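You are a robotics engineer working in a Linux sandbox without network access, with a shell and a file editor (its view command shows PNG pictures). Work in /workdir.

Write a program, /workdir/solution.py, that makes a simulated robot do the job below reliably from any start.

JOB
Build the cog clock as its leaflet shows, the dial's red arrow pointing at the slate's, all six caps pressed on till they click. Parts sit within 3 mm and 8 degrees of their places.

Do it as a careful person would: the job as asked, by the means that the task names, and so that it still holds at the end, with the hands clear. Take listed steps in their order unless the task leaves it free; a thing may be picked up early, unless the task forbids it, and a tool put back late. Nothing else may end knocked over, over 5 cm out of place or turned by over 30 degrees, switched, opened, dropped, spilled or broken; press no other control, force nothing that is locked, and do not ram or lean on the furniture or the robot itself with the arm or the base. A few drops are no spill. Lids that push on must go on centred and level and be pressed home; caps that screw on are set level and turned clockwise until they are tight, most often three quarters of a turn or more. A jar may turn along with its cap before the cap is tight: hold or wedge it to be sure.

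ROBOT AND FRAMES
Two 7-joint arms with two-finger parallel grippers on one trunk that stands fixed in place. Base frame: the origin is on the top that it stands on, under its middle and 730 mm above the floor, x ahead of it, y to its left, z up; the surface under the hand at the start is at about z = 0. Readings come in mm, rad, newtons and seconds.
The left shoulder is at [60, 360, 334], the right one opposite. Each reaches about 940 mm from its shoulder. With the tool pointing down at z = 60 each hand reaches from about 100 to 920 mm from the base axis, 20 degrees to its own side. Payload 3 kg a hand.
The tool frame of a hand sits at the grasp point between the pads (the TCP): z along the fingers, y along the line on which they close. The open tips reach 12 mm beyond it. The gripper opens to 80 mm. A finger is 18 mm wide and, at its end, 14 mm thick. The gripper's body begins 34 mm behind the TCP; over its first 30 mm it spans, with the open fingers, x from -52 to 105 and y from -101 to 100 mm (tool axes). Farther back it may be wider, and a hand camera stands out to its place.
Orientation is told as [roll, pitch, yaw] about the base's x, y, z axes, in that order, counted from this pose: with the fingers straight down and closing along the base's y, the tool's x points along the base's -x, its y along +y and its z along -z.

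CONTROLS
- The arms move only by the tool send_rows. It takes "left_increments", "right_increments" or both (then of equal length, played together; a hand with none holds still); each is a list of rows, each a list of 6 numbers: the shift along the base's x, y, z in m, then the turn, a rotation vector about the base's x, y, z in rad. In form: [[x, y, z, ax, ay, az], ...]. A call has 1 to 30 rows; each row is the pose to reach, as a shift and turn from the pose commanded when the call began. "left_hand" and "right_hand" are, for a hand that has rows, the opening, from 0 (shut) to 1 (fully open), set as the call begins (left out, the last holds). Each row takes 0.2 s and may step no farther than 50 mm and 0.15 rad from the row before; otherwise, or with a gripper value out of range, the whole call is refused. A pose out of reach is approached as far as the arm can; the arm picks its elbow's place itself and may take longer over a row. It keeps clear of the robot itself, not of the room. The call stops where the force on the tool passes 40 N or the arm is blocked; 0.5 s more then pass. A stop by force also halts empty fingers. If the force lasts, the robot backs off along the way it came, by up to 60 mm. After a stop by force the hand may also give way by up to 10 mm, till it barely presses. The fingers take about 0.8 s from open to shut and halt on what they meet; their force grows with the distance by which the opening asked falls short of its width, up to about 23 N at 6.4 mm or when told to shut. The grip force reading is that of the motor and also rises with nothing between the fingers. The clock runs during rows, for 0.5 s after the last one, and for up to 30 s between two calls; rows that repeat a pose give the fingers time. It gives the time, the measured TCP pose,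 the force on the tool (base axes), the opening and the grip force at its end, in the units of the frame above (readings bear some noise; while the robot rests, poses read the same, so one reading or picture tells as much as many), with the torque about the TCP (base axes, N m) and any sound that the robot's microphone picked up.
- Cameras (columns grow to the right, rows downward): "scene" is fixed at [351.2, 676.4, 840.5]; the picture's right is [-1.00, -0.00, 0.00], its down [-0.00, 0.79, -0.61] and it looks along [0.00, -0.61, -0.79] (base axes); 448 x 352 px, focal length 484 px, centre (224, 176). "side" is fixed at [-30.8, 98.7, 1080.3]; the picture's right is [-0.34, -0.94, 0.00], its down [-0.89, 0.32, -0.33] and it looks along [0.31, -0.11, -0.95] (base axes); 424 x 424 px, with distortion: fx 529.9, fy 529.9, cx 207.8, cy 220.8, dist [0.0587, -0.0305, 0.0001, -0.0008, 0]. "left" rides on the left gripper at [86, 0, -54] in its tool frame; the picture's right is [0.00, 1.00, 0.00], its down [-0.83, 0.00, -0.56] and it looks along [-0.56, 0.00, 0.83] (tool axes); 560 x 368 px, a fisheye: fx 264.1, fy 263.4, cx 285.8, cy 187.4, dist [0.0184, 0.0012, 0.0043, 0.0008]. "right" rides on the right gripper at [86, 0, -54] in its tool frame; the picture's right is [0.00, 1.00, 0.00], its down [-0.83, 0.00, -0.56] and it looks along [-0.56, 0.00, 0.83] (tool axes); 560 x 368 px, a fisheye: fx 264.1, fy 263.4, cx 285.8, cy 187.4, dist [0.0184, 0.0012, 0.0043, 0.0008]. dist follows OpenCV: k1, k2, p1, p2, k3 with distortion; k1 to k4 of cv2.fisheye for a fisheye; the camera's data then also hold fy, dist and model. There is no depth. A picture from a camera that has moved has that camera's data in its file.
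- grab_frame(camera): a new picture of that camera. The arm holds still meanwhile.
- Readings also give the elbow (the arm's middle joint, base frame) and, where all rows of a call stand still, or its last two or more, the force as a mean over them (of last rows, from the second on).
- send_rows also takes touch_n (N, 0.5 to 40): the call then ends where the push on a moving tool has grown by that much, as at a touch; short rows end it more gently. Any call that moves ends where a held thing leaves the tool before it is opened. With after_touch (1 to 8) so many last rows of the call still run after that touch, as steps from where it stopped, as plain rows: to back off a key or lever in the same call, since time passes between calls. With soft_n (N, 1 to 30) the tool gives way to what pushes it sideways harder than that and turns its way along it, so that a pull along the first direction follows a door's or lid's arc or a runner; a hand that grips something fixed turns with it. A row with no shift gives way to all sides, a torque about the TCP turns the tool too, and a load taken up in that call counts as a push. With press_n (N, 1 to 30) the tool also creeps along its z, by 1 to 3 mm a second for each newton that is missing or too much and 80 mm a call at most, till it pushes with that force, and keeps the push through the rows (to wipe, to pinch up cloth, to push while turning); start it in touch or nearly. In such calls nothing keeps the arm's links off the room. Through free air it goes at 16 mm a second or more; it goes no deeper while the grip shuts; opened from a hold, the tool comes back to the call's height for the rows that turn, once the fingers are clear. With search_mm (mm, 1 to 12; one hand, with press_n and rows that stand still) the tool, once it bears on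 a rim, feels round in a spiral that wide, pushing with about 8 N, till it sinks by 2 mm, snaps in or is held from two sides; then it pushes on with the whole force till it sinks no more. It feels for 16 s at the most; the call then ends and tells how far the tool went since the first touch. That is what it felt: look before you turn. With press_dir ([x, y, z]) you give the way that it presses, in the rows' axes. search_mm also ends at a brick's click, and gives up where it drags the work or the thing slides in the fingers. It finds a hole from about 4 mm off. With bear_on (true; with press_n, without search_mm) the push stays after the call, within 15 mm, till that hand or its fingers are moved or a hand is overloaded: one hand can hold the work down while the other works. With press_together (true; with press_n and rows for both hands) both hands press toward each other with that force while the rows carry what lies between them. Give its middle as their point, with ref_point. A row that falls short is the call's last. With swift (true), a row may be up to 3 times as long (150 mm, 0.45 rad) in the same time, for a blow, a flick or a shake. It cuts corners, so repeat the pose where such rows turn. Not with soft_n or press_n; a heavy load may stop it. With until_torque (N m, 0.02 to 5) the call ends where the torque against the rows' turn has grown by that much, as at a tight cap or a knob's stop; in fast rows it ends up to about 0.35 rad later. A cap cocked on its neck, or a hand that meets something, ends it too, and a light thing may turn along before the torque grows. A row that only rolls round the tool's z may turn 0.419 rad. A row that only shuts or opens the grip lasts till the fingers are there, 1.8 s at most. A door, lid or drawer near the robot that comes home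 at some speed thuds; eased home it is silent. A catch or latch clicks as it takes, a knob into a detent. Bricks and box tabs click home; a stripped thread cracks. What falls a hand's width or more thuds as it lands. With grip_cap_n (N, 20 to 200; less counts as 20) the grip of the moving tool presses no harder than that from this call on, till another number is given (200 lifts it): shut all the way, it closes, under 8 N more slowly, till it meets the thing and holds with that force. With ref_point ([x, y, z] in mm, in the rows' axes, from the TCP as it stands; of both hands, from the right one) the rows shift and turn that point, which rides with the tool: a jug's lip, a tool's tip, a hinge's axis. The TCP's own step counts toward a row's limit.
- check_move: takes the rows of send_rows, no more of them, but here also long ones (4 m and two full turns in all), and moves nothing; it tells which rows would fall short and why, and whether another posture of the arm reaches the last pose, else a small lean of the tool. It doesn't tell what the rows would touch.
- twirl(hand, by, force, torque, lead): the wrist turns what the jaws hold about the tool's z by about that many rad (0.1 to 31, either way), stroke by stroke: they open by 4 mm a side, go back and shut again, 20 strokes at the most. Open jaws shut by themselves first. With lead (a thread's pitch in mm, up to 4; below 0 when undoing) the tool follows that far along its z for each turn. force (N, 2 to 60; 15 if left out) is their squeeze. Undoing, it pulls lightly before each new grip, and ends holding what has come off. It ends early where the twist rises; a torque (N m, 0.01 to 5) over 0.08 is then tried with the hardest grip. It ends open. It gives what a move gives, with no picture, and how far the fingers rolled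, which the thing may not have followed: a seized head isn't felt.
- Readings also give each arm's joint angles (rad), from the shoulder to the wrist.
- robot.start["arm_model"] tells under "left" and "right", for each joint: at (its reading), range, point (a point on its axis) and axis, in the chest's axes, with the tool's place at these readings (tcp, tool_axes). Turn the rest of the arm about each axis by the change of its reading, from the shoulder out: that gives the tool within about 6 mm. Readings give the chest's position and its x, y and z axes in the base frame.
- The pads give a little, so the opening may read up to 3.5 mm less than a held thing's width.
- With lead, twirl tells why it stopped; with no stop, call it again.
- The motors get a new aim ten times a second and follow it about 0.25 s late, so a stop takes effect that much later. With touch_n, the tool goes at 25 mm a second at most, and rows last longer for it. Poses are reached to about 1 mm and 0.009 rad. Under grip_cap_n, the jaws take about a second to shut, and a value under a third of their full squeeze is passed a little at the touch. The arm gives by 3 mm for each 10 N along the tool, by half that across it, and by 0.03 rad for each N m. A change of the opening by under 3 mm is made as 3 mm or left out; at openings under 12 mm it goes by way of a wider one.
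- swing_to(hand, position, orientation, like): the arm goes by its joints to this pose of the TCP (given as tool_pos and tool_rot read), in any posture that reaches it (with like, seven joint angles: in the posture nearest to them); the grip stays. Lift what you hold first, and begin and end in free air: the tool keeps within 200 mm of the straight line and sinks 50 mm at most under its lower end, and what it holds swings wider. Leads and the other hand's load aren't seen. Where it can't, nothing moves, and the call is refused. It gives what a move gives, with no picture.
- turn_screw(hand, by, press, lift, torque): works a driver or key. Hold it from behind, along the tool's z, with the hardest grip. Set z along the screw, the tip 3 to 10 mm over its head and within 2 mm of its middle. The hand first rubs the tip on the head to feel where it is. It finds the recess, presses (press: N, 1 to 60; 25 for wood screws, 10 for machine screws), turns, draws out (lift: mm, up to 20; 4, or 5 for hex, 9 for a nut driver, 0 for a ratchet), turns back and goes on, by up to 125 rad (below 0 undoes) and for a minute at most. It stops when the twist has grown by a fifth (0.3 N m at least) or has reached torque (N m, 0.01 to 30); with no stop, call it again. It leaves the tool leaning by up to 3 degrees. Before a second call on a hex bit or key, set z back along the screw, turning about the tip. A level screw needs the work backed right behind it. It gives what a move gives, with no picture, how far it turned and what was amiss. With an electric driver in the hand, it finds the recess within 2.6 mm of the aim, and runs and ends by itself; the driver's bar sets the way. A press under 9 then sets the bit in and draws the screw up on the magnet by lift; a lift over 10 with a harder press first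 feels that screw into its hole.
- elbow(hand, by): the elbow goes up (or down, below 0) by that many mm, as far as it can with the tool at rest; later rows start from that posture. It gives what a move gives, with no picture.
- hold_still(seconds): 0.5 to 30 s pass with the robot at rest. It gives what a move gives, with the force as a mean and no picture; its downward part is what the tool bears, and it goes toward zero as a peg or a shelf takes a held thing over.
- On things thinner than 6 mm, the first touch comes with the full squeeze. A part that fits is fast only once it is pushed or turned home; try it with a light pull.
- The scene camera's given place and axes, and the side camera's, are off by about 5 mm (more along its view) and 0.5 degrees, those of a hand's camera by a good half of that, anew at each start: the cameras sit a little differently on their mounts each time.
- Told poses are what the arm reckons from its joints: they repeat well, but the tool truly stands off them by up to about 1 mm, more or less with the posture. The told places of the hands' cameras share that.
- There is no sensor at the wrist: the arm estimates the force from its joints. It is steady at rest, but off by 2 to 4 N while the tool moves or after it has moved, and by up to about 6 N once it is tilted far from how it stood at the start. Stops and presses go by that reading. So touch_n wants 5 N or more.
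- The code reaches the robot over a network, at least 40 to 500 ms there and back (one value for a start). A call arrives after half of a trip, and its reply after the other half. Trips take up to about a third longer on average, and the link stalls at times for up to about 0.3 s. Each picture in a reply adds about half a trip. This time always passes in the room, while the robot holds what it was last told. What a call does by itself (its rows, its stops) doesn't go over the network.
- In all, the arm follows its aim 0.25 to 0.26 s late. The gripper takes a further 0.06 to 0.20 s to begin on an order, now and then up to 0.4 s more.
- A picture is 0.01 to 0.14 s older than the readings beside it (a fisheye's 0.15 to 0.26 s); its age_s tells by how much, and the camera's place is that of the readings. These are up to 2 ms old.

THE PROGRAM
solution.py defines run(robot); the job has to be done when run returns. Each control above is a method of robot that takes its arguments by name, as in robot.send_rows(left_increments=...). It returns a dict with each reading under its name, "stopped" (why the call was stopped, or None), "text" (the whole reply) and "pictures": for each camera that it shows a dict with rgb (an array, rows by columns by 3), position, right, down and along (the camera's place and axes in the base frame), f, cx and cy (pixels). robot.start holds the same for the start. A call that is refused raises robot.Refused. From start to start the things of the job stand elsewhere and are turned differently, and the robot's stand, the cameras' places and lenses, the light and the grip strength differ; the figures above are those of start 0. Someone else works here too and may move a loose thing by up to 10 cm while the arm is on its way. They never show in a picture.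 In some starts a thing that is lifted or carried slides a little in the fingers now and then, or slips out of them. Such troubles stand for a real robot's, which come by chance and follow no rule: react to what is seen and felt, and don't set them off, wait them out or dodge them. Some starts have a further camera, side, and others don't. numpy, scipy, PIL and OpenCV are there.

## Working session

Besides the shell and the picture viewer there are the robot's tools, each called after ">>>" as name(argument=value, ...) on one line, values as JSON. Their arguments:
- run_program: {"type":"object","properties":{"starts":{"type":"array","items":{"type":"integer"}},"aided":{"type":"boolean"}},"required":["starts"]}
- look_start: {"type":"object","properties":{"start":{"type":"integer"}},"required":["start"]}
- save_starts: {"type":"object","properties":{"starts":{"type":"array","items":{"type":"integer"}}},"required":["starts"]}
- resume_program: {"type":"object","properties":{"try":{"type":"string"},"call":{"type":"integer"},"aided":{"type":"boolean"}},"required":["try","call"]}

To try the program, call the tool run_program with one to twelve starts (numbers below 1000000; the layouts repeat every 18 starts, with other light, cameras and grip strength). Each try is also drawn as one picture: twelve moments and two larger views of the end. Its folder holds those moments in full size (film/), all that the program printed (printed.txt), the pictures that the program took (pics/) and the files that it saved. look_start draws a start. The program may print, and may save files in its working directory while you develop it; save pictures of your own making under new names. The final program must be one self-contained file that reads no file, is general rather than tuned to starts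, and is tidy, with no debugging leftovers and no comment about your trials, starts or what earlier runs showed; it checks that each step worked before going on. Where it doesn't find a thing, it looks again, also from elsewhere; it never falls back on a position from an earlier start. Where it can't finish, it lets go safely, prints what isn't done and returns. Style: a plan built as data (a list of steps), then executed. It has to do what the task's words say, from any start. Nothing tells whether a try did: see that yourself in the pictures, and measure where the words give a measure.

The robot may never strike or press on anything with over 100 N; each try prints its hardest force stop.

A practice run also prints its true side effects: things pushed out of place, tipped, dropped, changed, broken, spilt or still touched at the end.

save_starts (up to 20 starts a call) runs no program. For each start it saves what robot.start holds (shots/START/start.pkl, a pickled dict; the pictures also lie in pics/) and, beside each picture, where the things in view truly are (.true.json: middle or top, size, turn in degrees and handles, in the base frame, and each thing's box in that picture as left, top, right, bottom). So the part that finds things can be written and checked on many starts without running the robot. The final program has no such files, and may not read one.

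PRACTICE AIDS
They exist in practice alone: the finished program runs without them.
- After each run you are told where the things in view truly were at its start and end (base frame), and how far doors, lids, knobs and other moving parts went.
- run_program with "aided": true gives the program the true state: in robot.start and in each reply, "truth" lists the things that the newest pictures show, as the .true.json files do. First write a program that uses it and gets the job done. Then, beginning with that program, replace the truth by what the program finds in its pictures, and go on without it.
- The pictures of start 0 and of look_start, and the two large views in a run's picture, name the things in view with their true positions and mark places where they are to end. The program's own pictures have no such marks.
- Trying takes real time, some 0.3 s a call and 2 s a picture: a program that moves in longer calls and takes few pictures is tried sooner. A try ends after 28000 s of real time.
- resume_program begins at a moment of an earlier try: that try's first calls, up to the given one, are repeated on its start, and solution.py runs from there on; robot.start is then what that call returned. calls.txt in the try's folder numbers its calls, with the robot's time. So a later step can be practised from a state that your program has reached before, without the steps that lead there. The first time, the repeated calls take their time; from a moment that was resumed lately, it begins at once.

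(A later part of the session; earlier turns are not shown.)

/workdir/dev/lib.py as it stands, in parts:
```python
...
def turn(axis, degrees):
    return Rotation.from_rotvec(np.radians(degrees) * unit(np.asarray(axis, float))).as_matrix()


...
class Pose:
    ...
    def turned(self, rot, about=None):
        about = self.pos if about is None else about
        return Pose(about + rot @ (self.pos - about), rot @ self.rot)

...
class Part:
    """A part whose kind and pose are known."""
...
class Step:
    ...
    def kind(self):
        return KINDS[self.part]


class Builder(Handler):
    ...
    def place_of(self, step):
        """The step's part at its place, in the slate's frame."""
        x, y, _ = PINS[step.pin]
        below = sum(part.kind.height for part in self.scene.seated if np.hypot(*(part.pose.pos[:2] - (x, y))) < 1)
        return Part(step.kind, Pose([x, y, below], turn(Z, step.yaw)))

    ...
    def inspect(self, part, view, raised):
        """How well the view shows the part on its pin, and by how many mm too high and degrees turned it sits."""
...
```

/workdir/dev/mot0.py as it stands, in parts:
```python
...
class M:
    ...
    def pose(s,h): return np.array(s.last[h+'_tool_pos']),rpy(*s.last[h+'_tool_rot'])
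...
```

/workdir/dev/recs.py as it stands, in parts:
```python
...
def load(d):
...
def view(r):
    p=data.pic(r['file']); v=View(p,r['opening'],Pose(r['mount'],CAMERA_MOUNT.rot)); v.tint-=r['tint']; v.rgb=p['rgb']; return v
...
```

```bash
cd /workdir && python dev/brief.py 029_start9,029_start10 | cut -c1-190 | grep -v "take .* 0 None"
```

```text
== 029_start9
[4 big steel wheel lower right]  stock 33 17 slate [314.8 0.6 24.0] -90.0
  # 61 send_rows {} [322.6 -88.5 89.8] F [1.6 1.5 0.3] w 0.0 the held thing left the tool
  TROUBLE the big steel wheel slipped out of the fingers
 examine 78 p13 [320.1 -89.6 30.2] 40 -> (big steel wheel [351.8 -127.9 27.4] e[-0.2 1.1 0.4] tilt 16/16 ey 1.3) 9s
[100 big brass wheel upper left] [147 tall spacer centre] [200 middle spacer upper right]  take 225 middle spacer 77 None  0s
 take 236 middle spacer 1618 (right 14.8 hub [7.6 -0.0 16.7] tilt 22 yaw 147 j [0.6 0.2 2.1]) p29 sh0.64 d[0.9 -0.4] 8s
 aside 242 [379.5 271.8 22.0] tilt 0
[282 short spacer left]  examine 297 p36 [113.1 43.8 5.0] 10 -> (hour hand [120.1 40.3 4.5] e[-0.4 1.1 -0.5] tilt 180/180 ey -103.5) 3s
  load 333 p40 firm sh0.29 net-13 d[-0.9 -0.3 -0.0] r[0.0 0.0] e[0.3 1.5 -0.5] tilt 0/1 ey 0.0 | -2
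[342 short spacer right] [392 teal wheel right]   MOVED 400 teal wheel [427.0 -235.0 18.0] [354.0 -171.0 18.0] hand passed at 52.0
 examine 407 p48 [426.2 -232.4 17.0] 10 -> None 1s
 stock 464 12 slate [314.7 2.1 24.0] -90.0
[499 copper wheel left]   confirm 544 p67 sh0.29 d[0.2 -0.1 -0.4] dyaw 0.3 e[-1.1 0.8 0.2] tilt 0/0 ey 0.1
[552 small brass wheel upper right] [596 cap lower right]   load 633 p77 firm sh0.42 net4 d[-0.6 -0.1 0.0] r[0.0 0.0] e[-1.3 1.7 1.7] tilt 0/0 ey 0.0 | SLID sh0.61 net19 d[0.9 -0.2 -1.6] r[-
  seated 640 3.4
[648 cap upper left]  take 668 cap 96 None  0s
(2 checks) take 683 cap 4225 (right 15.1 hub [-6.2 -0.0 10.3] tilt 46 yaw -20 j [0.2 0.0 3.0]) p81 sh0.74 d[-0.0 -0.2] 12s
 aside 690 [380.5 -268.9 18.0] tilt 0
  seated 719 1.5
[727 cap left] (2 checks) take 750 cap 96 None  1s
(2 checks) take 765 cap 4215 (left 14.8 hub [-3.0 0.0 11.9] tilt 40 yaw -10 j [0.1 0.1 3.0]) p89 sh0.79 d[-0.3 -0.1] 14s
 aside 772 [359.5 211.2 18.0] tilt 0
[815 cap right]  take 832 cap 96 None  0s
(2 checks) take 847 cap 4320 (left 14.8 hub [-8.4 0.0 11.3] tilt 56 yaw 145 j [0.3 0.0 2.9]) p97 sh0.60 d[-0.2 -0.5] 62s
  # 850 swing_to REFUSED it found no way there; nothing moved
  # 852 swing_to REFUSED it found no way there; nothing moved
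  # 854 swing_to REFUSED it found no way there; nothing moved
  # 856 swing_to REFUSED it found no way there; nothing moved
 aside 865 [379.5 251.3 18.5] tilt 4
 examine 876 p99 [379.5 251.3 18.5] 12 -> (cap [379.2 250.5 18.3] e[-0.7 0.5 0.3] tilt 2/0 ey 0.0) 1s
  seated 900 1.6
[908 cap upper right]  take 928 cap 96 None  0s
(12 checks)  TROUBLE the fingers met something on their way to the cap
 take 990 cap 96 None  0s
(60 checks) take 1128 cap 2784 None  22s
(26 checks) take 1207 cap 2647 None  9s
 push 1207 cap [155.0 -298.9 18.0] False 0s
 take 1228 dial 288 (right 14.8 hub [-8.4 -0.0 11.5] tilt 50 yaw 80 j [0.2 -0.0 2.8]) p110 sh0.54 d[0.1 0.2] 10s
 aside 1233 [360.3 -228.3 18.2] tilt 0
 take 1233 cap 96 None  0s
 take 1246 cap 2784 (right 14.8 hub [-8.2 0.0 11.4] tilt 56 yaw 32 j [0.3 0.0 2.9]) p111 sh0.51 d[-0.2 -0.0] 14s
 aside 1252 [381.2 -448.0 6.5] tilt 4
  seated 1283 2.6
[1291 dial centre] [1332 hour hand centre]  examine 1351 p123 [111.9 43.9 5.0] 10 -> (hour hand [120.1 40.2 4.5] e[-0.5 1.0 -0.5] tilt 180/180 ey -103.4) 4s
 take 1351 hour hand 274 None  6s
  # 1368 send_rows {} [359.6 211.6 53.4] F [1.6 0.7 0.7] w 0.0 the held thing left the tool
  TROUBLE the hour hand slipped out of the fingers
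 examine 1380 p126 [359.4 211.6 16.5] 40 -> (hour hand [352.3 204.4 16.5] e[-0.1 0.6 -0.5] tilt 180/180 ey -145.8) 3s
 aside 1404 [359.9 -208.3 20.4] tilt 106
 examine 1419 p129 [359.9 -208.3 20.4] 12 -> (hour hand [375.2 -210.6 19.5] e[-0.0 0.9 0.4] tilt 90/90 ey -83.7) 2s
  pre-grasp p130 sh0.21 d[0.8 -1.1]
  TROUBLE the hour hand does not show where it was
 examine 1452 p132 [375.2 -210.6 19.5] 10 -> (hour hand [375.4 -210.7 19.5] e[0.1 0.8 0.4] tilt 90/90 ey -84.0) 2s
  pre-grasp p133 sh0.23 d[1.0 -0.8]
 aside 1476 [360.0 211.3 19.3] tilt 26
  # 1498 send_rows {} [358.8 115.4 116.9] F [1.3 2.4 0.0] w 0.0 the held thing left the tool
  TROUBLE the hour hand slipped out of the fingers
  load 1528 p140 firm sh0.27 net-15 d[-2.3 -0.1 -0.1] r[0.0 -0.5] e[0.2 0.3 -0.8] tilt 0/0 ey 0.3 | -11
  entry 1531 False nudgebrink 0 [-0.0 -0.1] at [-1.2 -0.6] depth 3.2 left
  load 1533 p141 firm sh0.28 net-14 d[-0.1 0.1 0.0] r[0.0 0.4] e[0.2 0.2 -0.7] tilt 0/1 ey 0.1 | -3
  confirm 1542 p142 sh0.22 d[-0.1 0.2 -0.5] dyaw -1.9 e[-1.2 0.4 -0.5] tilt 0/0 ey -2.6
  confirm 1550 p143 sh0.15 d[-0.0 0.0 -0.7] dyaw -0.5 e[-0.5 0.5 -0.6] tilt 0/0 ey -1.1
[1550 minute hand centre] [1600 cap centre] (4 checks) take 1621 cap 96 None  0s
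(2 checks) take 1636 cap 4320 (left 15.1 hub [-2.6 0.0 11.3] tilt 40 yaw -147 j [0.2 0.1 2.9]) p151 sh0.77 d[-0.1 -0.1] 16s
  # 1639 swing_to REFUSED it found no way there; nothing moved
 aside 1648 [379.2 211.6 18.0] tilt 0
END 1701 p156 t 2371 cpu 370
== 029_start10
[4 big steel wheel lower right]  stock 33 20 slate [398.7 -91.6 24.0] 12.2
 examine 46 p10 [524.5 -343.4 5.0] 10 -> (big steel wheel [523.9 -342.6 17.5] e[0.9 1.4 0.5] tilt 20/20 ey 2.6) 2s
[73 big brass wheel upper left]   entry 104 False nudgebrink 0 [-0.0 -0.1] at [0.5 -0.3] depth 3.2 right
  entry 111 False nudgebrink -1 [-1.5 0.1] at [-0.4 -0.4] depth 3.3 right
[123 tall spacer centre] [162 middle spacer upper right] [203 short spacer left]   MOVED 211 hour hand [237.0 97.0 17.0] [259.0 38.0 17.0] hand passed at 49.8
 examine 214 p32 [234.2 94.0 17.0] 10 -> None 2s
[260 short spacer right]  examine 294 p41 [182.7 314.3 5.0] 10 -> (short spacer [184.1 314.0 8.4] e[2.1 1.0 0.4] tilt 85/90 ey 0.0) 3s
 take 294 short spacer 234 None  2s
 take 294 short spacer 288 None  1s
(10 checks) push 347 short spacer [184.1 314.0 8.4] (right [189.9 338.5 27.7] tilt 30 to [178.9 293.3 8.4]) 1s
 examine 366 p43 [178.9 293.3 8.4] 25 -> (short spacer [180.6 310.1 8.0] e[1.7 1.2 -0.0] tilt 90/90 ey 0.0) 3s
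 take 366 short spacer 189 None  2s
  pre-grasp p44 sh0.28 d[0.9 1.3]
  TROUBLE the fingers did not close on the hub of the short spacer
 examine 405 p46 [180.6 310.1 8.0] 10 -> None 2s
 stock 452 15 slate [399.1 -89.0 24.0] 12.2
 take 484 short spacer 96 None  0s
 take 502 short spacer 3540 (right 14.6 hub [-8.0 0.0 13.0] tilt 46 yaw -8 j [0.8 0.1 1.8]) p60 sh0.57 d[0.0 -1.2] 10s
 aside 508 [349.1 70.0 17.0] tilt 0
[545 teal wheel right] [587 copper wheel left]   confirm 626 p75 sh0.26 d[0.1 0.1 -0.7] dyaw 1.2 e[1.0 0.7 -0.0] tilt 0/0 ey 0.3
[634 small brass wheel upper right]   seated 675 9.0
[676 cap lower right]  examine 691 p83 [531.6 -123.4 5.0] 10 -> None 2s
[743 cap upper left]   seated 790 2.1
[798 cap left]  examine 817 p95 [164.3 -236.8 5.0] 10 -> (cap [165.0 -237.5 7.8] tilt 166) 1s
 take 829 cap 2025 (right 14.7 hub [-7.7 -0.0 13.0] tilt 47 yaw -4 j [0.2 0.1 2.9]) p96 sh0.71 d[-0.2 0.1] 10s
 aside 837 [430.6 -249.1 21.7] tilt 113
 examine 852 p98 [430.6 -249.1 21.7] 12 -> (cap [431.6 -249.8 20.0] tilt 90) 1s
 aside 869 [430.2 -250.1 20.0] tilt 16
  # 872 swing off [-0.0 0.0 0.5 2.5 -0.4 0.9 -0.6] [0.5 0.0 0.0 2.5 -0.4 0.9 -0.6]
  seated 908 1.8
[916 cap right]   seated 956 2.2
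[964 cap upper right]   seated 1004 2.0
[1012 dial centre] [1062 hour hand centre]   confirm 1089 p122 sh0.17 d[-0.0 0.1 0.0] dyaw 1.0 e[1.6 1.5 -0.1] tilt 0/0 ey -0.4
[1101 minute hand centre]   entry 1143 False nudgebrink 0 [-0.7 0.1] at [-0.2 -0.8] depth 2.0 left
  confirm 1154 p129 sh0.24 d[-0.0 0.1 -0.5] dyaw -0.6 e[1.1 1.1 -0.8] tilt 0/0 ey -0.5
[1166 cap centre]   seated 1216 3.2
END 1231 p135 t 1756 cpu 119
```

```bash
cd /workdir && python dev/brief.py 029_start0,029_start5 | cut -c1-190 | grep -v "take .* 0 None"
```

```text
== 029_start0
[4 big steel wheel lower right]  stock 33 19 slate [360.7 33.2 24.0] -3.9
  MOVED 39 big steel wheel [543.0 -335.0 13.0] [570.0 -399.0 6.0] hand passed at 57.3
 examine 46 p10 [542.3 -337.0 5.0] 10 -> None 2s
 stock 104 19 slate [361.0 33.3 24.0] -3.9
  # 132 send_rows {} [570.0 -400.0 58.7] F [0.0 -0.8 -0.7] w 0.0 the held thing left the tool
  TROUBLE the big steel wheel slipped out of the fingers
  # 159 send_rows {} [480.6 -75.0 131.5] F [1.8 -1.9 2.4] w 0.0 the held thing left the tool [heard: thud]
  TROUBLE the big steel wheel slipped out of the fingers
 examine 175 p27 [480.6 -75.5 18.1] 40 -> (big steel wheel [497.8 -103.9 19.9] e[-1.2 0.1 1.9] tilt 3/0 ey 0.2) 20s
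  seated 201 1.8
[202 big brass wheel upper left] [248 tall spacer centre] [292 middle spacer upper right] [341 short spacer left]  take 371 short spacer 96 None  0s
 take 383 short spacer 2773 (left 15.0 hub [-8.7 -0.0 9.7] tilt 53 yaw -50 j [0.2 -0.2 2.8]) p50 sh0.81 d[-0.3 -0.2] 10s
 aside 388 [367.4 226.4 17.1] tilt 1
[417 short spacer right] [461 teal wheel right] [503 copper wheel left]   entry 544 False nudgebrink 0 [0.2 -0.2] at [-0.0 -0.3] depth 1.5 left
[554 small brass wheel upper right] [596 cap lower right]   seated 643 3.0
[651 cap upper left] [696 cap left]   seated 744 1.5
[752 cap right] [804 cap upper right] [851 dial centre]   # 887 send_rows {} [334.5 -292.3 53.7] F [-1.9 0.4 2.5] w 0.0 the held thing left the tool
  TROUBLE the dial slipped out of the fingers
  entry 934 False nudgebrink 0 [-0.8 -1.0] at [-0.7 -0.5] depth -0.4 left
  entry 941 False nudgebrink -1 [-0.6 -0.6] at [0.0 0.4] depth 2.2 left
  load 943 p110 firm sh0.34 net-50 d[0.4 0.3 0.1] r[-0.1 -2.9] e[-1.0 -0.2 -3.5] tilt 12/7 ey -0.3 | SLID sh0.49 net74 d[0.0 0.3 4.2] r[11.5 0.6]
  seated 952 -1.5
[953 hour hand centre] [979 minute hand centre]  examine 998 p117 [182.3 -71.1 5.0] 10 -> (minute hand [184.7 -72.1 7.5] e[-0.5 0.5 0.7] tilt 90/90 ey -83.2) 3s
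 aside 1022 [367.2 226.4 20.7] tilt 38
[1055 cap centre]   seated 1106 1.8
END 1120 p128 t 1520 cpu 120
== 029_start5
[4 big steel wheel lower right]  stock 33 19 slate [344.6 -31.2 24.0] 18.8
 examine 46 p10 [509.7 -338.1 5.0] 10 -> (big steel wheel [511.0 -337.6 17.0] e[1.0 0.4 -0.0] tilt 18/19 ey -0.5) 2s
  # 57 send_rows {} [513.4 -311.3 160.0] F [0.1 0.2 -1.0] w 0.0 the held thing left the tool [heard: thud]
  TROUBLE the big steel wheel slipped out of the fingers
  entry 89 False nudgebrink 0 [-0.2 0.0] at [-0.2 0.6] depth 2.9 right
[101 big brass wheel upper left]   # 132 send_rows {} [429.2 275.4 55.1] F [1.4 0.3 -0.4] w 0.0 the held thing left the tool
  TROUBLE the big brass wheel slipped out of the fingers
[171 tall spacer centre] [215 middle spacer upper right] [266 short spacer left] [311 short spacer right]  examine 365 p46 [283.2 307.0 17.0] 10 -> (short spacer [281.2 307.8 17.5] e[0.3 1.8
  entry 386 False nudgebrink 0 [0.0 -0.6] at [0.6 -0.8] depth 3.1 left
  entry 393 False nudgebrink -1 [0.2 0.0] at [0.4 -0.6] depth 3.2 left
[404 teal wheel right] [455 copper wheel left] [493 small brass wheel upper right] [529 cap lower right]   seated 564 3.1
[572 cap upper left] [630 cap left]  take 641 cap 96 None  0s
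 take 654 cap 4320 (right 14.6 hub [-5.6 0.0 9.8] tilt 53 yaw -14 j [0.2 0.1 2.9]) p79 sh0.66 d[-0.4 0.5] 11s
 aside 661 [384.8 -271.9 18.2] tilt 1
  load 689 p83 firm sh0.36 net-2 d[0.7 -0.0 -0.1] r[-0.0 -0.0] tilt 0 | SLID sh0.57 net14 d[2.8 0.0 -1.9] r[-0.0 -0.0]
  entry 694 False nudgebrink 0 [0.0 -0.3] at [-1.1 -0.4] depth -0.8 right
  entry 701 False nudgebrink -1 [-1.3 -0.6] at [-1.0 0.7] depth 0.7 right
  seated 710 3.6
[718 cap right]  take 733 cap 96 None  0s
  # 736 swing off [0.2 -0.0 0.4 2.7 -0.0 1.4 -0.0] [0.5 -0.0 -0.0 2.7 -0.0 1.4 -0.0]
 take 745 cap 2592 (right 14.8 hub [-5.5 0.0 10.0] tilt 53 yaw 31 j [0.2 0.3 2.8]) p89 sh0.60 d[-0.5 0.1] 14s
 aside 750 [366.0 -231.6 18.2] tilt 1
  seated 782 1.7
[790 cap upper right]   seated 839 1.8
[847 dial centre]   # 870 swing_to REFUSED it found no way there; nothing moved
  # 878 send_rows {} [295.9 -364.4 55.5] F [0.5 0.8 -0.9] w 0.0 the held thing left the tool
  TROUBLE the dial slipped out of the fingers
  # 902 swing_to REFUSED it found no way there; nothing moved
[925 hour hand centre] [951 minute hand centre]   confirm 978 p113 sh0.27 d[0.0 0.1 -1.2] dyaw 0.9 e[0.7 1.2 -1.0] tilt 0/0 ey -0.6
  confirm 986 p114 sh0.19 d[-0.1 0.0 0.6] dyaw -0.3 e[0.1 0.9 0.9] tilt 0/0 ey -1.7
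[986 cap centre]   seated 1022 1.5
END 1036 p119 t 1441 cpu 125
```

```bash
cd /workdir && awk '/^STEP 908/,/take 1207/' runs/029_start9/log.txt | cut -c1-230 | awk '/check/{c[substr($0,index($0,":"),45)]++; next} {for(k in c) print "   ",c[k],k; delete c; print}'; grep -n "40 N\|passe" runs/029_start9/log.txt | cut -c1-250; cat dev/pics.py
```

```text
STEP 908 cap upper right t 1367 cpu 209
 examine 928 p104 [154.0, -300.6, 17.0] 10 -> ('cap', [155.3, -298.9, 18.0], 'tilt 0') 2s
 take 928 cap 96 None  0s
    12 : the arm would meet the robot's body; short 
  TROUBLE the fingers met something on their way to the cap
 examine 990 p107 [155.3, -298.9, 18.0] 10 -> ('cap', [155.0, -298.9, 18.0], 'tilt 0') 1s
 take 990 cap 96 None  0s
    60 : the arm would meet the robot's body; short 
 take 1128 cap 2784 None  22s
    26 : the arm would meet the robot's body; short 
 take 1207 cap 2647 None  9s
67:  MOVED 400 teal wheel [427.0, -235.0, 18.0] [354.0, -171.0, 18.0] hand passed at 52.0
145:  # 813 send_rows {'touch_n': 20} [292.5, 76.7, 70.8] F [0.6, -0.7, 1.7] w 0.0 the force on the tool passed its limit at 40 N (the readings are from after the stop) ['heard: snap']
import sys,cv2,numpy as np,glob
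# pics.py dir n n n ... : contact sheet of the program's pictures (rotated so that the fingers are at the top)
d=sys.argv[1]; ims=[]
for n in sys.argv[2:]:
    f=sorted((f for f in glob.glob(f'{d}/pics/*.png') if '/000_' not in f),key=lambda f:int(f.split('/')[-1].split('_')[0]))[int(n)-1]; im=cv2.imread(f); im=(255*(im/255.)**0.75).astype(np.uint8)
    cv2.putText(im,f.split('/')[-1],(4,16),0,0.5,(0,255,255),1,cv2.LINE_AA); ims.append(im)
c=min(3,len(ims))
while len(ims)%c: ims.append(ims[0]*0)
cv2.imwrite('/workdir/view/a.png',np.vstack([np.hstack(ims[i:i+c]) for i in range(0,len(ims),c)]))
```

```bash
cd /workdir && python dev/pics.py runs/029_start9 142 143 && cp view/a.png view/b.png && python dev/pics.py runs/029_start10 122 129 && python -c "
import cv2,numpy as np
cv2.imwrite('/workdir/view/a.png',np.vstack([cv2.imread('/workdir/view/b.png'),cv2.imread('/workdir/view/a.png')]))" && cat dev/src/30_vision.py | sed -n 150,290p
```

```text
        strength[self.paint[:, None] & (over[..., 0] > 0)] = 0
        for style, sign in (Shape.LIGHT_LINE, 1), (Shape.DARK_LINE, -1):
            rows = self.style == style
            if rows.any():
                flanks = [sum(sample(slope, (places + 1.5 * side * normal)[rows], kind)[..., 0] * normal[rows, :, i]
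                              for i, slope in enumerate(self.view.slopes)) * -side * sign for side in (-1, 1)]
                strength[rows] = np.sqrt(np.maximum(flanks, 0).prod(axis=0))
        belief = strength ** 2 / (strength ** 2 + 0.04 ** 2)
        if self.colour:
            own = 0.15 + 0.85 * self.colour.likeness(sample(self.view.tint, places - 1.5 * normal))
            if self.colour.dark:
                own = own * np.where(over[..., 0] > 0, 1, 0.3)
            belief[self.outline] *= own[self.outline]
        return strength, belief

    def matches(self, reach):
        """For each piece of edge: how many pixels off its best match within the reach lies, and the trust in that match."""
        offsets = np.arange(-reach, reach + 0.01, self.STEP)
        s, belief = self.evidence(offsets[:, None] * self.normal)
        peak = (s[:, 1:-1] >= s[:, :-2]) & (s[:, 1:-1] > s[:, 2:])
        merit = peak * belief[:, 1:-1] * np.exp(-0.5 * (offsets[1:-1] / (0.6 * reach)) ** 2)
        rows, best = np.arange(self.count), (merit * s[:, 1:-1] ** 0.3).argmax(axis=1) + 1
        before, top, after = s[rows, best - 1], s[rows, best], s[rows, best + 1]
        fine = np.clip(0.5 * (after - before) / (2 * top - before - after + 1e-9), -0.5, 0.5)
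        return offsets[best] + self.STEP * fine, belief[rows, best] * (merit.max(axis=1) > 0)

    def net(self, match, doubt):
        """The length of edge found, less a toll on the length sought that the doubt adds to."""
        weight, toll = self.length * np.where(self.firm, 1, 0.6), np.where(self.firm, 0.4, 0.25) + doubt
        return weight @ match - weight @ toll


def freedom(shifts=(), turns=()):
    """The ways in which a fit may move a pose: each vector's length is the likely shift in mm or turn in degrees."""
    return np.transpose([np.r_[v, 0, 0, 0] for v in shifts] + [np.r_[0, 0, 0, np.radians(v)] for v in turns])


FREE = freedom(5 * np.eye(3), 15 * np.eye(3))
FLAT = freedom([5 * X, 5 * Y], [30 * Z])


class Fit:
    """A shape that is moved, within its freedom, till its edges lie on edges in the views.

    Each view may stand off its told place by the play. Net tells how well the views bear the pose out,
    and share is the part of the outline that was found.
    """

    def __init__(self, shape, pose, views, ways=FREE, blockers=(), colour=None, play=0.0, doubt=0.0):
        self.shape, self.pose, self.views, self.ways = shape, pose, views, ways
        self.blockers, self.colour, self.play, self.doubt = blockers, colour, play, doubt
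        self.moved = np.zeros(ways.shape[1] + 3 * len(views))
        self.net = self.share = 0.0

    def traces(self):
        nudges = self.play * self.moved[self.ways.shape[1]:].reshape(-1, 3)
        traces = [Trace(self.shape, self.pose.shifted(nudge), view, self.blockers, self.colour) for view, nudge in zip(self.views, nudges)]
        return {i: trace for i, trace in enumerate(traces) if trace.count}

    def seek(self, radius):
        """Slides the shape level, by up to the radius in mm, to where the views show most of its edges."""
        steps = np.arange(-radius, radius + 1.0)
        shifts = np.array([(x, y, 0) for x, y in product(steps, steps)])
        score = np.zeros((len(steps), len(steps)), np.float32)
        for trace in self.traces().values():
            middle = trace.points.mean(axis=0)
            _, belief = trace.evidence(trace.view.project(middle + shifts) - trace.view.project(middle), cv2.INTER_LINEAR)
            own = np.float32(trace.net(belief, self.doubt)).reshape(score.shape)
            score += 0.3 * own + 0.7 * cv2.dilate(own, None)
        self.pose, self.net = self.pose.shifted(shifts[score.argmax()]), score.max()
        return self

    def refine(self, *reaches):
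        """One round for each reach, the distance in pixels within which edges are sought."""
        for reach in reaches:
            traces, pivot = self.traces(), self.pose @ self.shape.points.mean(axis=0)
            if not traces:
                break
            slope = np.vstack([t.scale[:, None] * np.c_[np.c_[t.across, np.cross(t.points - pivot, t.across)] @ self.ways,
                               np.kron(np.eye(len(self.views))[i], self.play * t.across)] for i, t in traces.items()])
            offset, trust = np.hstack([trace.matches(reach) for trace in traces.values()])
            trust = trust * np.hstack([t.length * np.where(t.firm, 1, 0.4) for t in traces.values()]) / 8
            step = np.zeros_like(self.moved)
            for width in (reach, reach / 2, reach / 4):
                weight = trust / (1 + ((offset - slope @ step) / width) ** 2)
                step = np.linalg.solve(np.eye(len(step)) + slope.T @ (slope * weight[:, None]), slope.T @ (weight * offset) - self.moved)
            self.moved = self.moved + step
            change = self.ways @ step[:self.ways.shape[1]]
            self.pose = self.pose.turned(Rotation.from_rotvec(change[3:]).as_matrix(), pivot).shifted(change[:3])
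        return self

    def judge(self, slack=0.8):
        net = found = sought = 0.0
        for trace in self.traces().values():
            offset, trust = trace.matches(max(2.5, 2 * slack))
            match = trust * np.exp(-0.5 * (offset / slack) ** 2)
            net += trace.net(match, self.doubt)
            found += trace.length[trace.firm] @ match[trace.firm]
            sought += trace.length[trace.firm].sum()
        self.net, self.share = net, found / (sought + 5)
        return self


def best(fits, count):
    return sorted(fits, key=lambda fit: -fit.net)[:count]


def best_fit(fits, *reaches):
    return best((fit.refine(*reaches).judge() for fit in fits), 1)[0]


def pad_shape(opening):
    """The edges of the dark finger pads that stand out in the hand's own pictures."""
    shape = Shape(1.0)
    for side in (-1, 1):
        tip, heel, far = (PAD_CORNERS + Y * opening / 2) * [1, side, 1]
        inward = -side * Y
        shape.edge(heel + Z, tip - Z, X, inward, Shape.PAINT)
        shape.edge(heel + 1.3 * inward - X, far + X, -Z, inward, Shape.PAINT)
        shape.edge(tip + inward, tip + 6 * inward, X, -Z, Shape.PAINT)
        shape.edge(far + inward, far + 5 * inward, -Z, X, Shape.PAINT)
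    return shape


def find_mount(picture, opening):
    """Where the camera truly sits on its hand, judged by where it sees the finger pads."""
    view, pads = View(picture, opening), pad_shape(opening)
    view.blockers = []
    guesses = [view.tool @ Pose(CAMERA_MOUNT.rot @ offset) for offset in product((-4, 0, 4), (-4, 0, 4), (-4, 4))]
    fit = best_fit([Fit(pads, guess, [view], freedom(20 * np.eye(3))) for guess in guesses], 8, 6, 4, 3, 2, 2)
    return CAMERA_MOUNT.shifted(-(view.tool.inv @ fit.pose).pos)


def commonest_tint(tints):
    """The densest cluster among the redder half of these tints."""
    centre = np.median(tints[tints[:, 0] > np.median(tints[:, 0])], axis=0)
    for _ in range(5):
        centre = tints[np.linalg.norm(tints - centre, axis=1) < 0.05].mean(axis=0)
    return centre
```

View /workdir/view/a.png

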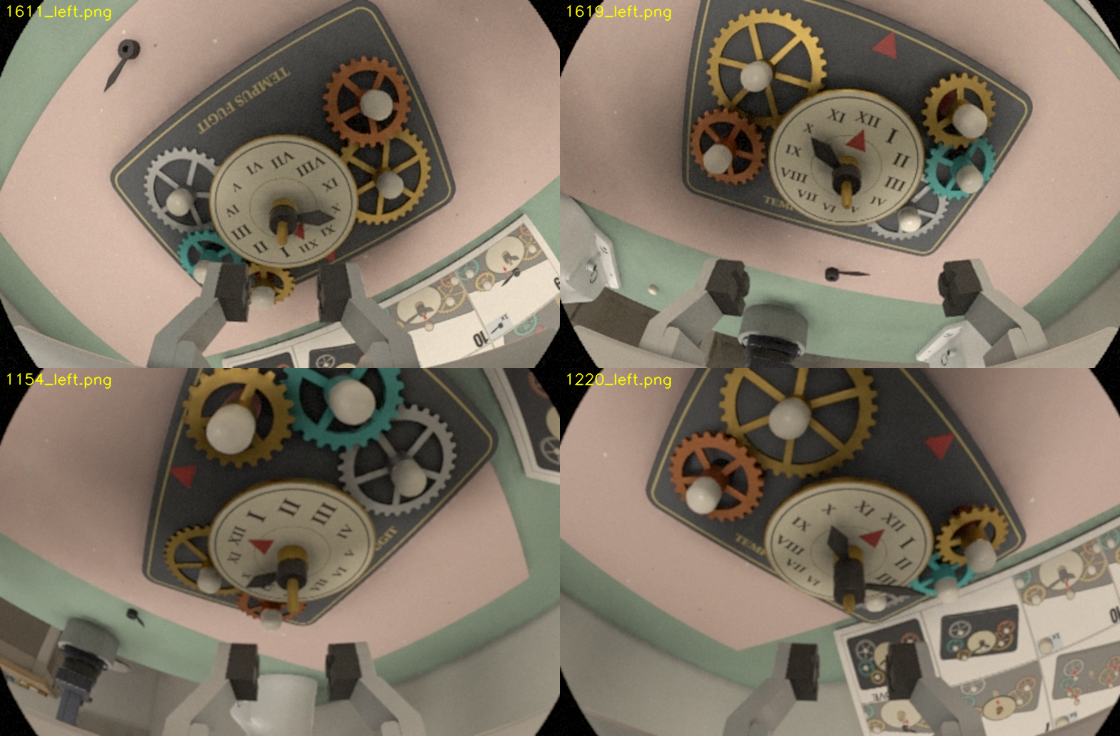

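```bash
cd /workdir/dev && ls *.py | tr '\n' ' '; sed -n 1,40p t_terms.py | cut -c1-220 | head -30; grep -n "def " data.py recs.py 2>/dev/null
```

```text
ba_slate.py brief.py build.py data.py dbg.py draw.py ed.py gather.py geo.py lib.py mot.py mot0.py pics.py recs.py scan1.py scan2.py scanview.py selfmap.py sheet.py survey_old.py t_align.py t_bias.py t_edge.py t_flip.py t_hard.py t_ik.py t_moves.py t_opts.py t_orc.py t_push.py t_reach.py t_rec.py t_self.py t_self2.py t_self3.py t_self4.py t_self5.py t_self6.py t_self7.py t_shape.py t_show.py t_slide.py t_spots.py t_stand.py t_stock.py t_survey.py t_terms.py t_why.py touch1.py truth_tab.py x_elbow.py x_glide.py x_near.py x_oracle.py from t_reach import *
np.set_printoptions(precision=1,suppress=True,linewidth=200,legacy='1.25')
def terms(arm,pose,op=27):
    q,sl=arm.linkage.solve([pose]); hand=pose@hand_points(op); balls=arm.linkage.balls(q)[0]
    berth=np.hypot(hand[:,0]-60,np.abs(hand[:,1])-360)-np.interp(hand[:,2],(10,45,150,200),(88,101,101,90)); i=berth.argmin()
    return f"sl{sl[0]:.2f} g{body_gaps(arm,[pose],q)[0]:.0f} berth {berth[i]:.0f}@{hand_points(op)[i]} z{hand[i,2]:.0f} post-h {solids_gap(POST,hand).min():.0f} post-b {solids_gap(POST,balls)-Linkage.RADII} ped {solids_g
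if __name__=='__main__':
    b,sc,spots=setup(4)
    for c in [(304,52,26,-6,11),(308,52,26,-6,11),(312,52,26,-6,11),(312,46,26,-6,11),(304,40,26,-6,11),(312,52,0,-6,11),(296,52,-26,-6,11)]:
        print(c,terms(b.arms[0],looking(np.array([59.5,244,6]),tool_rot(*c[:2]),(c[3],c[2],c[4]))))
    for c in [(48,52,26,-6,11),(16,52,-26,-6,11),(24,52,-26,-6,11),(40,52,26,-6,11),(32,52,26,-6,11)]:
        print(c,terms(b.arms[1],looking(np.array([155,-299,18]),tool_rot(*c[:2]),(c[3],c[2],c[4]))))
data.py:2:def survey_dir(s): return sorted(d for n in ('008','009','010') for d in glob.glob(f'/workdir/runs/{n}_start{s}'))[-1]
data.py:3:def pic(path):
data.py:5:def survey(s):
data.py:7:def truth(s):
data.py:13:def mounts(s):
data.py:19:def views(s):
data.py:25:def balanced(s):
data.py:33:def looks(d):
data.py:49:def look_dirs(): return sorted(glob.glob('/workdir/runs/01[45]_*'),key=lambda d:int(d.split('start')[1]))
data.py:50:def true_pose(t,kind):
recs.py:5:def files(d): return sorted((f[:-4] for f in glob.glob(f'{d}/pics/*.png') if '/000_' not in f),key=lambda f:int(f.split('/')[-1].split('_')[0]))
recs.py:6:def load(d):
recs.py:15:def view(r):
recs.py:18:    def __init__(s,r):
recs.py:20:    def debug_slate(s,v,f): s.sf=f
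recs.py:21:    def debug_load(s,a,v,f,g): s.firm,s.slid=f,g
recs.py:23:    def __init__(s,r): s.load=r['load']
```

```bash
cd /workdir/dev && cat recs.py | cut -c1-260
```

```text
import sys,os; os.environ['OMP_NUM_THREADS']=os.environ['OPENBLAS_NUM_THREADS']='1'; sys.path.insert(0,'/workdir/dev')
import pickle,glob,numpy as np,lib,data
from lib import *
cv2.setNumThreads(1)
def files(d): return sorted((f[:-4] for f in glob.glob(f'{d}/pics/*.png') if '/000_' not in f),key=lambda f:int(f.split('/')[-1].split('_')[0]))
def load(d):
    R=pickle.load(open(d+'/rec.pkl','rb')); F=files(d)
    for r in R:
        r['file']=F[r['pic']-1] if r['pic']<=len(F) else None
        r['slate']=Pose(*r['slate']); r['seated']=[Part(KINDS[k],Pose(*p)) for k,p in r['seated']]
        r['load']=r['load'] and Part(KINDS[r['load'][0]],Pose(*r['load'][1])); r['step']=Step(*r['step']); r['dir']=d
        for k in('end','at'):
            if k in r: r[k]=Pose(*r[k])
    return R
def view(r):
    p=data.pic(r['file']); v=View(p,r['opening'],Pose(r['mount'],CAMERA_MOUNT.rot)); v.tint-=r['tint']; v.rgb=p['rgb']; return v
class B(Builder):
    def __init__(s,r):
        s.scene=Scene.__new__(Scene); s.scene.slate=r['slate']; s.scene.seated=r['seated']; s.scene.loose=[]; s.scene.board=Pose([340,0,12]); s.scene.board_half=np.array([165.,370])
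    def debug_slate(s,v,f): s.sf=f
    def debug_load(s,a,v,f,g): s.firm,s.slid=f,g
class A:
    def __init__(s,r): s.load=r['load']
```

```bash
cd /workdir/dev && cat > t_conf.py <<'EOF'
from recs import *
class C(B):
    def debug_confirm(s,*a): pass
    def debug_slate(s,*a): pass
def job(d):
    R=load(d); out=[]; prev=None
    for r in R:
        if r['what']!='confirm': continue
        st=r['step']
        if st.kind.colour.dark and prev:
            line=f"{d[-11:]} p{r['pic']} {st.part[:6]}"
            for margin in (0.11,0.2,0.4):
                k=replace(st.kind,colour=replace(st.kind.colour,margin=margin)); b=C(r); part=Part(k,r['slate']@b.place_of(st).pose)
                sh,hi,tu=b.inspect(part,view(r),0)
                b2=C(r); b2.scene.slate=prev['slate']
                try: ab=b2.inspect(Part(k,prev['slate']@b.place_of(st).pose),view(prev),0)[0]
                except Trouble: ab=-1
                wr=C(r).inspect(Part(k,part.pose.turned(turn(Z,50))),view(r),0)[0] if k.period else 0
                line+=f" | {sh:.2f} h{hi:.1f} t{tu:.1f} abs {ab:.2f} wr {wr:.2f}"
            out.append(line)
        nxt=[q for q in R if q['what']=='confirm' and q['pic']>r['pic']]
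        if not nxt or nxt[0]['step']!=st: prev=r
    return '\n'.join(out)
if __name__=='__main__':
    from multiprocessing import Pool
    for t in Pool(2).imap(job,sorted(glob.glob('/workdir/runs/029_*')+glob.glob('/workdir/runs/027_start1')+glob.glob('/workdir/runs/026_start*2'))): print(t)
EOF
timeout 560 python t_conf.py
```

```text
026_start12 p36 short  | 0.43 h0.4 t0.0 abs 0.00 wr 0.00 | 0.46 h0.4 t0.0 abs 0.00 wr 0.00 | 0.46 h0.4 t0.0 abs 0.00 wr 0.00
026_start12 p45 short  | 0.56 h0.5 t0.0 abs 0.12 wr 0.00 | 0.56 h0.5 t0.0 abs 0.15 wr 0.00 | 0.57 h0.5 t0.0 abs 0.17 wr 0.00
026_start12 p103 hour h | 0.15 h-0.7 t1.0 abs 0.06 wr 0.12 | 0.30 h-0.9 t1.0 abs 0.10 wr 0.23 | 0.41 h-0.6 t0.5 abs 0.13 wr 0.33
026_start12 p104 hour h | 0.57 h-0.6 t0.6 abs 0.06 wr 0.34 | 0.62 h-0.6 t0.6 abs 0.10 wr 0.42 | 0.69 h-0.5 t0.5 abs 0.13 wr 0.49
026_start12 p107 minute | 0.24 h0.1 t-1.0 abs 0.11 wr 0.15 | 0.44 h-0.9 t0.1 abs 0.15 wr 0.21 | 0.57 h-1.3 t0.4 abs 0.16 wr 0.25
026_start12 p108 minute | 0.34 h-1.4 t-1.1 abs 0.11 wr 0.17 | 0.53 h-1.3 t-1.1 abs 0.15 wr 0.25 | 0.63 h-1.3 t-1.0 abs 0.16 wr 0.32
/026_start2 p39 short  | 0.46 h0.6 t0.0 abs 0.00 wr 0.00 | 0.47 h0.6 t0.0 abs 0.00 wr 0.00 | 0.47 h0.6 t0.0 abs 0.00 wr 0.00
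/026_start2 p44 short  | 0.37 h-0.7 t0.0 abs 0.13 wr 0.00 | 0.41 h-0.7 t0.0 abs 0.16 wr 0.00 | 0.42 h-0.7 t0.0 abs 0.21 wr 0.00
/026_start2 p116 hour h | 0.43 h-1.1 t-0.7 abs 0.08 wr 0.24 | 0.51 h-1.0 t-0.7 abs 0.11 wr 0.33 | 0.54 h-1.0 t-0.7 abs 0.14 wr 0.33
/026_start2 p121 minute | 0.48 h-0.8 t0.2 abs 0.10 wr 0.21 | 0.52 h-1.0 t0.3 abs 0.15 wr 0.25 | 0.55 h-1.1 t0.4 abs 0.18 wr 0.29
/027_start1 p33 short  | 0.46 h-0.1 t0.0 abs 0.11 wr 0.00 | 0.48 h-0.0 t0.0 abs 0.11 wr 0.00 | 0.48 h-0.0 t0.0 abs 0.11 wr 0.00
/027_start1 p38 short  | 0.44 h0.7 t0.0 abs 0.12 wr 0.00 | 0.48 h0.8 t0.0 abs 0.13 wr 0.00 | 0.48 h0.8 t0.0 abs 0.16 wr 0.00
/027_start1 p93 hour h | 0.23 h-0.5 t1.2 abs 0.07 wr 0.08 | 0.43 h-0.7 t0.9 abs 0.07 wr 0.20 | 0.53 h-0.9 t0.8 abs 0.08 wr 0.26
/027_start1 p94 hour h | 0.40 h-0.8 t1.9 abs 0.07 wr 0.18 | 0.52 h-0.8 t1.9 abs 0.07 wr 0.28 | 0.59 h-0.8 t1.9 abs 0.08 wr 0.36
/027_start1 p97 minute | 0.25 h-0.7 t-0.0 abs 0.09 wr 0.06 | 0.41 h-0.9 t-0.7 abs 0.14 wr 0.14 | 0.49 h-1.0 t-0.7 abs 0.16 wr 0.20
/027_start1 p98 minute | 0.48 h-1.1 t-0.1 abs 0.09 wr 0.14 | 0.54 h-1.1 t-0.1 abs 0.14 wr 0.18 | 0.56 h-1.0 t-0.1 abs 0.16 wr 0.21
/029_start0 p55 short  | 0.34 h-1.0 t0.0 abs 0.13 wr 0.00 | 0.37 h-1.0 t0.0 abs 0.13 wr 0.00 | 0.38 h-1.0 t0.0 abs 0.13 wr 0.00
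/029_start0 p60 short  | 0.54 h-0.4 t0.0 abs 0.10 wr 0.00 | 0.56 h-0.4 t0.0 abs 0.10 wr 0.00 | 0.57 h-0.4 t0.0 abs 0.10 wr 0.00
/029_start0 p115 hour h | 0.43 h-1.3 t1.0 abs 0.07 wr 0.13 | 0.59 h-1.3 t0.9 abs 0.10 wr 0.23 | 0.67 h-1.3 t0.9 abs 0.13 wr 0.32
/029_start0 p123 minute | 0.36 h-0.9 t-0.1 abs 0.10 wr 0.11 | 0.50 h-1.2 t-0.4 abs 0.15 wr 0.21 | 0.58 h-1.2 t-0.4 abs 0.19 wr 0.29
029_start10 p37 short  | 0.56 h-0.2 t0.0 abs 0.04 wr 0.00 | 0.57 h-0.2 t0.0 abs 0.04 wr 0.00 | 0.57 h-0.1 t0.0 abs 0.04 wr 0.00
029_start10 p65 short  | 0.35 h-0.9 t0.0 abs 0.07 wr 0.00 | 0.38 h-0.8 t0.0 abs 0.07 wr 0.00 | 0.38 h-0.8 t0.0 abs 0.07 wr 0.00
029_start10 p122 hour h | 0.17 h0.0 t1.0 abs 0.05 wr 0.07 | 0.33 h-0.2 t2.3 abs 0.06 wr 0.15 | 0.46 h-0.3 t2.3 abs 0.06 wr 0.25
029_start10 p123 hour h | 0.39 h-1.0 t2.1 abs 0.05 wr 0.09 | 0.56 h-1.2 t2.3 abs 0.06 wr 0.21 | 0.65 h-1.3 t2.4 abs 0.06 wr 0.31
029_start10 p129 minute | 0.24 h-0.4 t-0.5 abs 0.09 wr 0.09 | 0.41 h-0.4 t-1.1 abs 0.13 wr 0.15 | 0.49 h-0.4 t-1.2 abs 0.15 wr 0.18
029_start10 p130 minute | 0.33 h-1.1 t0.3 abs 0.09 wr 0.05 | 0.46 h-1.6 t0.1 abs 0.13 wr 0.11 | 0.55 h-1.9 t-0.0 abs 0.15 wr 0.18
/029_start5 p40 short  | 0.41 h-1.2 t0.0 abs 0.10 wr 0.00 | 0.46 h-1.3 t0.0 abs 0.12 wr 0.00 | 0.47 h-1.3 t0.0 abs 0.17 wr 0.00
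/029_start5 p51 short  | 0.53 h0.3 t0.0 abs 0.16 wr 0.00 | 0.55 h0.3 t0.0 abs 0.17 wr 0.00 | 0.56 h0.2 t0.0 abs 0.17 wr 0.00
/029_start5 p110 hour h | 0.33 h-1.2 t-0.8 abs 0.05 wr 0.12 | 0.53 h-1.2 t-0.5 abs 0.07 wr 0.23 | 0.63 h-1.1 t-0.5 abs 0.09 wr 0.30
/029_start5 p113 minute | 0.27 h-1.2 t0.9 abs 0.09 wr 0.11 | 0.40 h-1.1 t0.9 abs 0.15 wr 0.21 | 0.46 h-1.0 t1.1 abs 0.19 wr 0.25
/029_start5 p114 minute | 0.18 h0.8 t-0.0 abs 0.09 wr 0.10 | 0.33 h0.4 t1.2 abs 0.15 wr 0.14 | 0.45 h-0.2 t2.5 abs 0.19 wr 0.22
/029_start9 p41 short  | 0.55 h0.7 t0.0 abs 0.18 wr 0.00 | 0.56 h0.7 t0.0 abs 0.18 wr 0.00 | 0.57 h0.6 t0.0 abs 0.18 wr 0.00
/029_start9 p46 short  | 0.33 h-0.2 t0.0 abs 0.00 wr 0.00 | 0.34 h-0.2 t0.0 abs 0.00 wr 0.00 | 0.35 h-0.2 t0.0 abs 0.00 wr 0.00
/029_start9 p142 hour h | 0.22 h-0.5 t-1.9 abs 0.04 wr 0.10 | 0.41 h-0.4 t-2.0 abs 0.05 wr 0.15 | 0.54 h-0.4 t-2.0 abs 0.06 wr 0.20
/029_start9 p143 hour h | 0.15 h-0.6 t-0.5 abs 0.04 wr 0.07 | 0.32 h-0.7 t-0.3 abs 0.05 wr 0.14 | 0.56 h-1.5 t0.8 abs 0.06 wr 0.28
/029_start9 p148 minute | 0.31 h-0.9 t0.2 abs 0.07 wr 0.14 | 0.49 h-0.9 t0.0 abs 0.12 wr 0.21 | 0.57 h-0.9 t0.1 abs 0.19 wr 0.24
```

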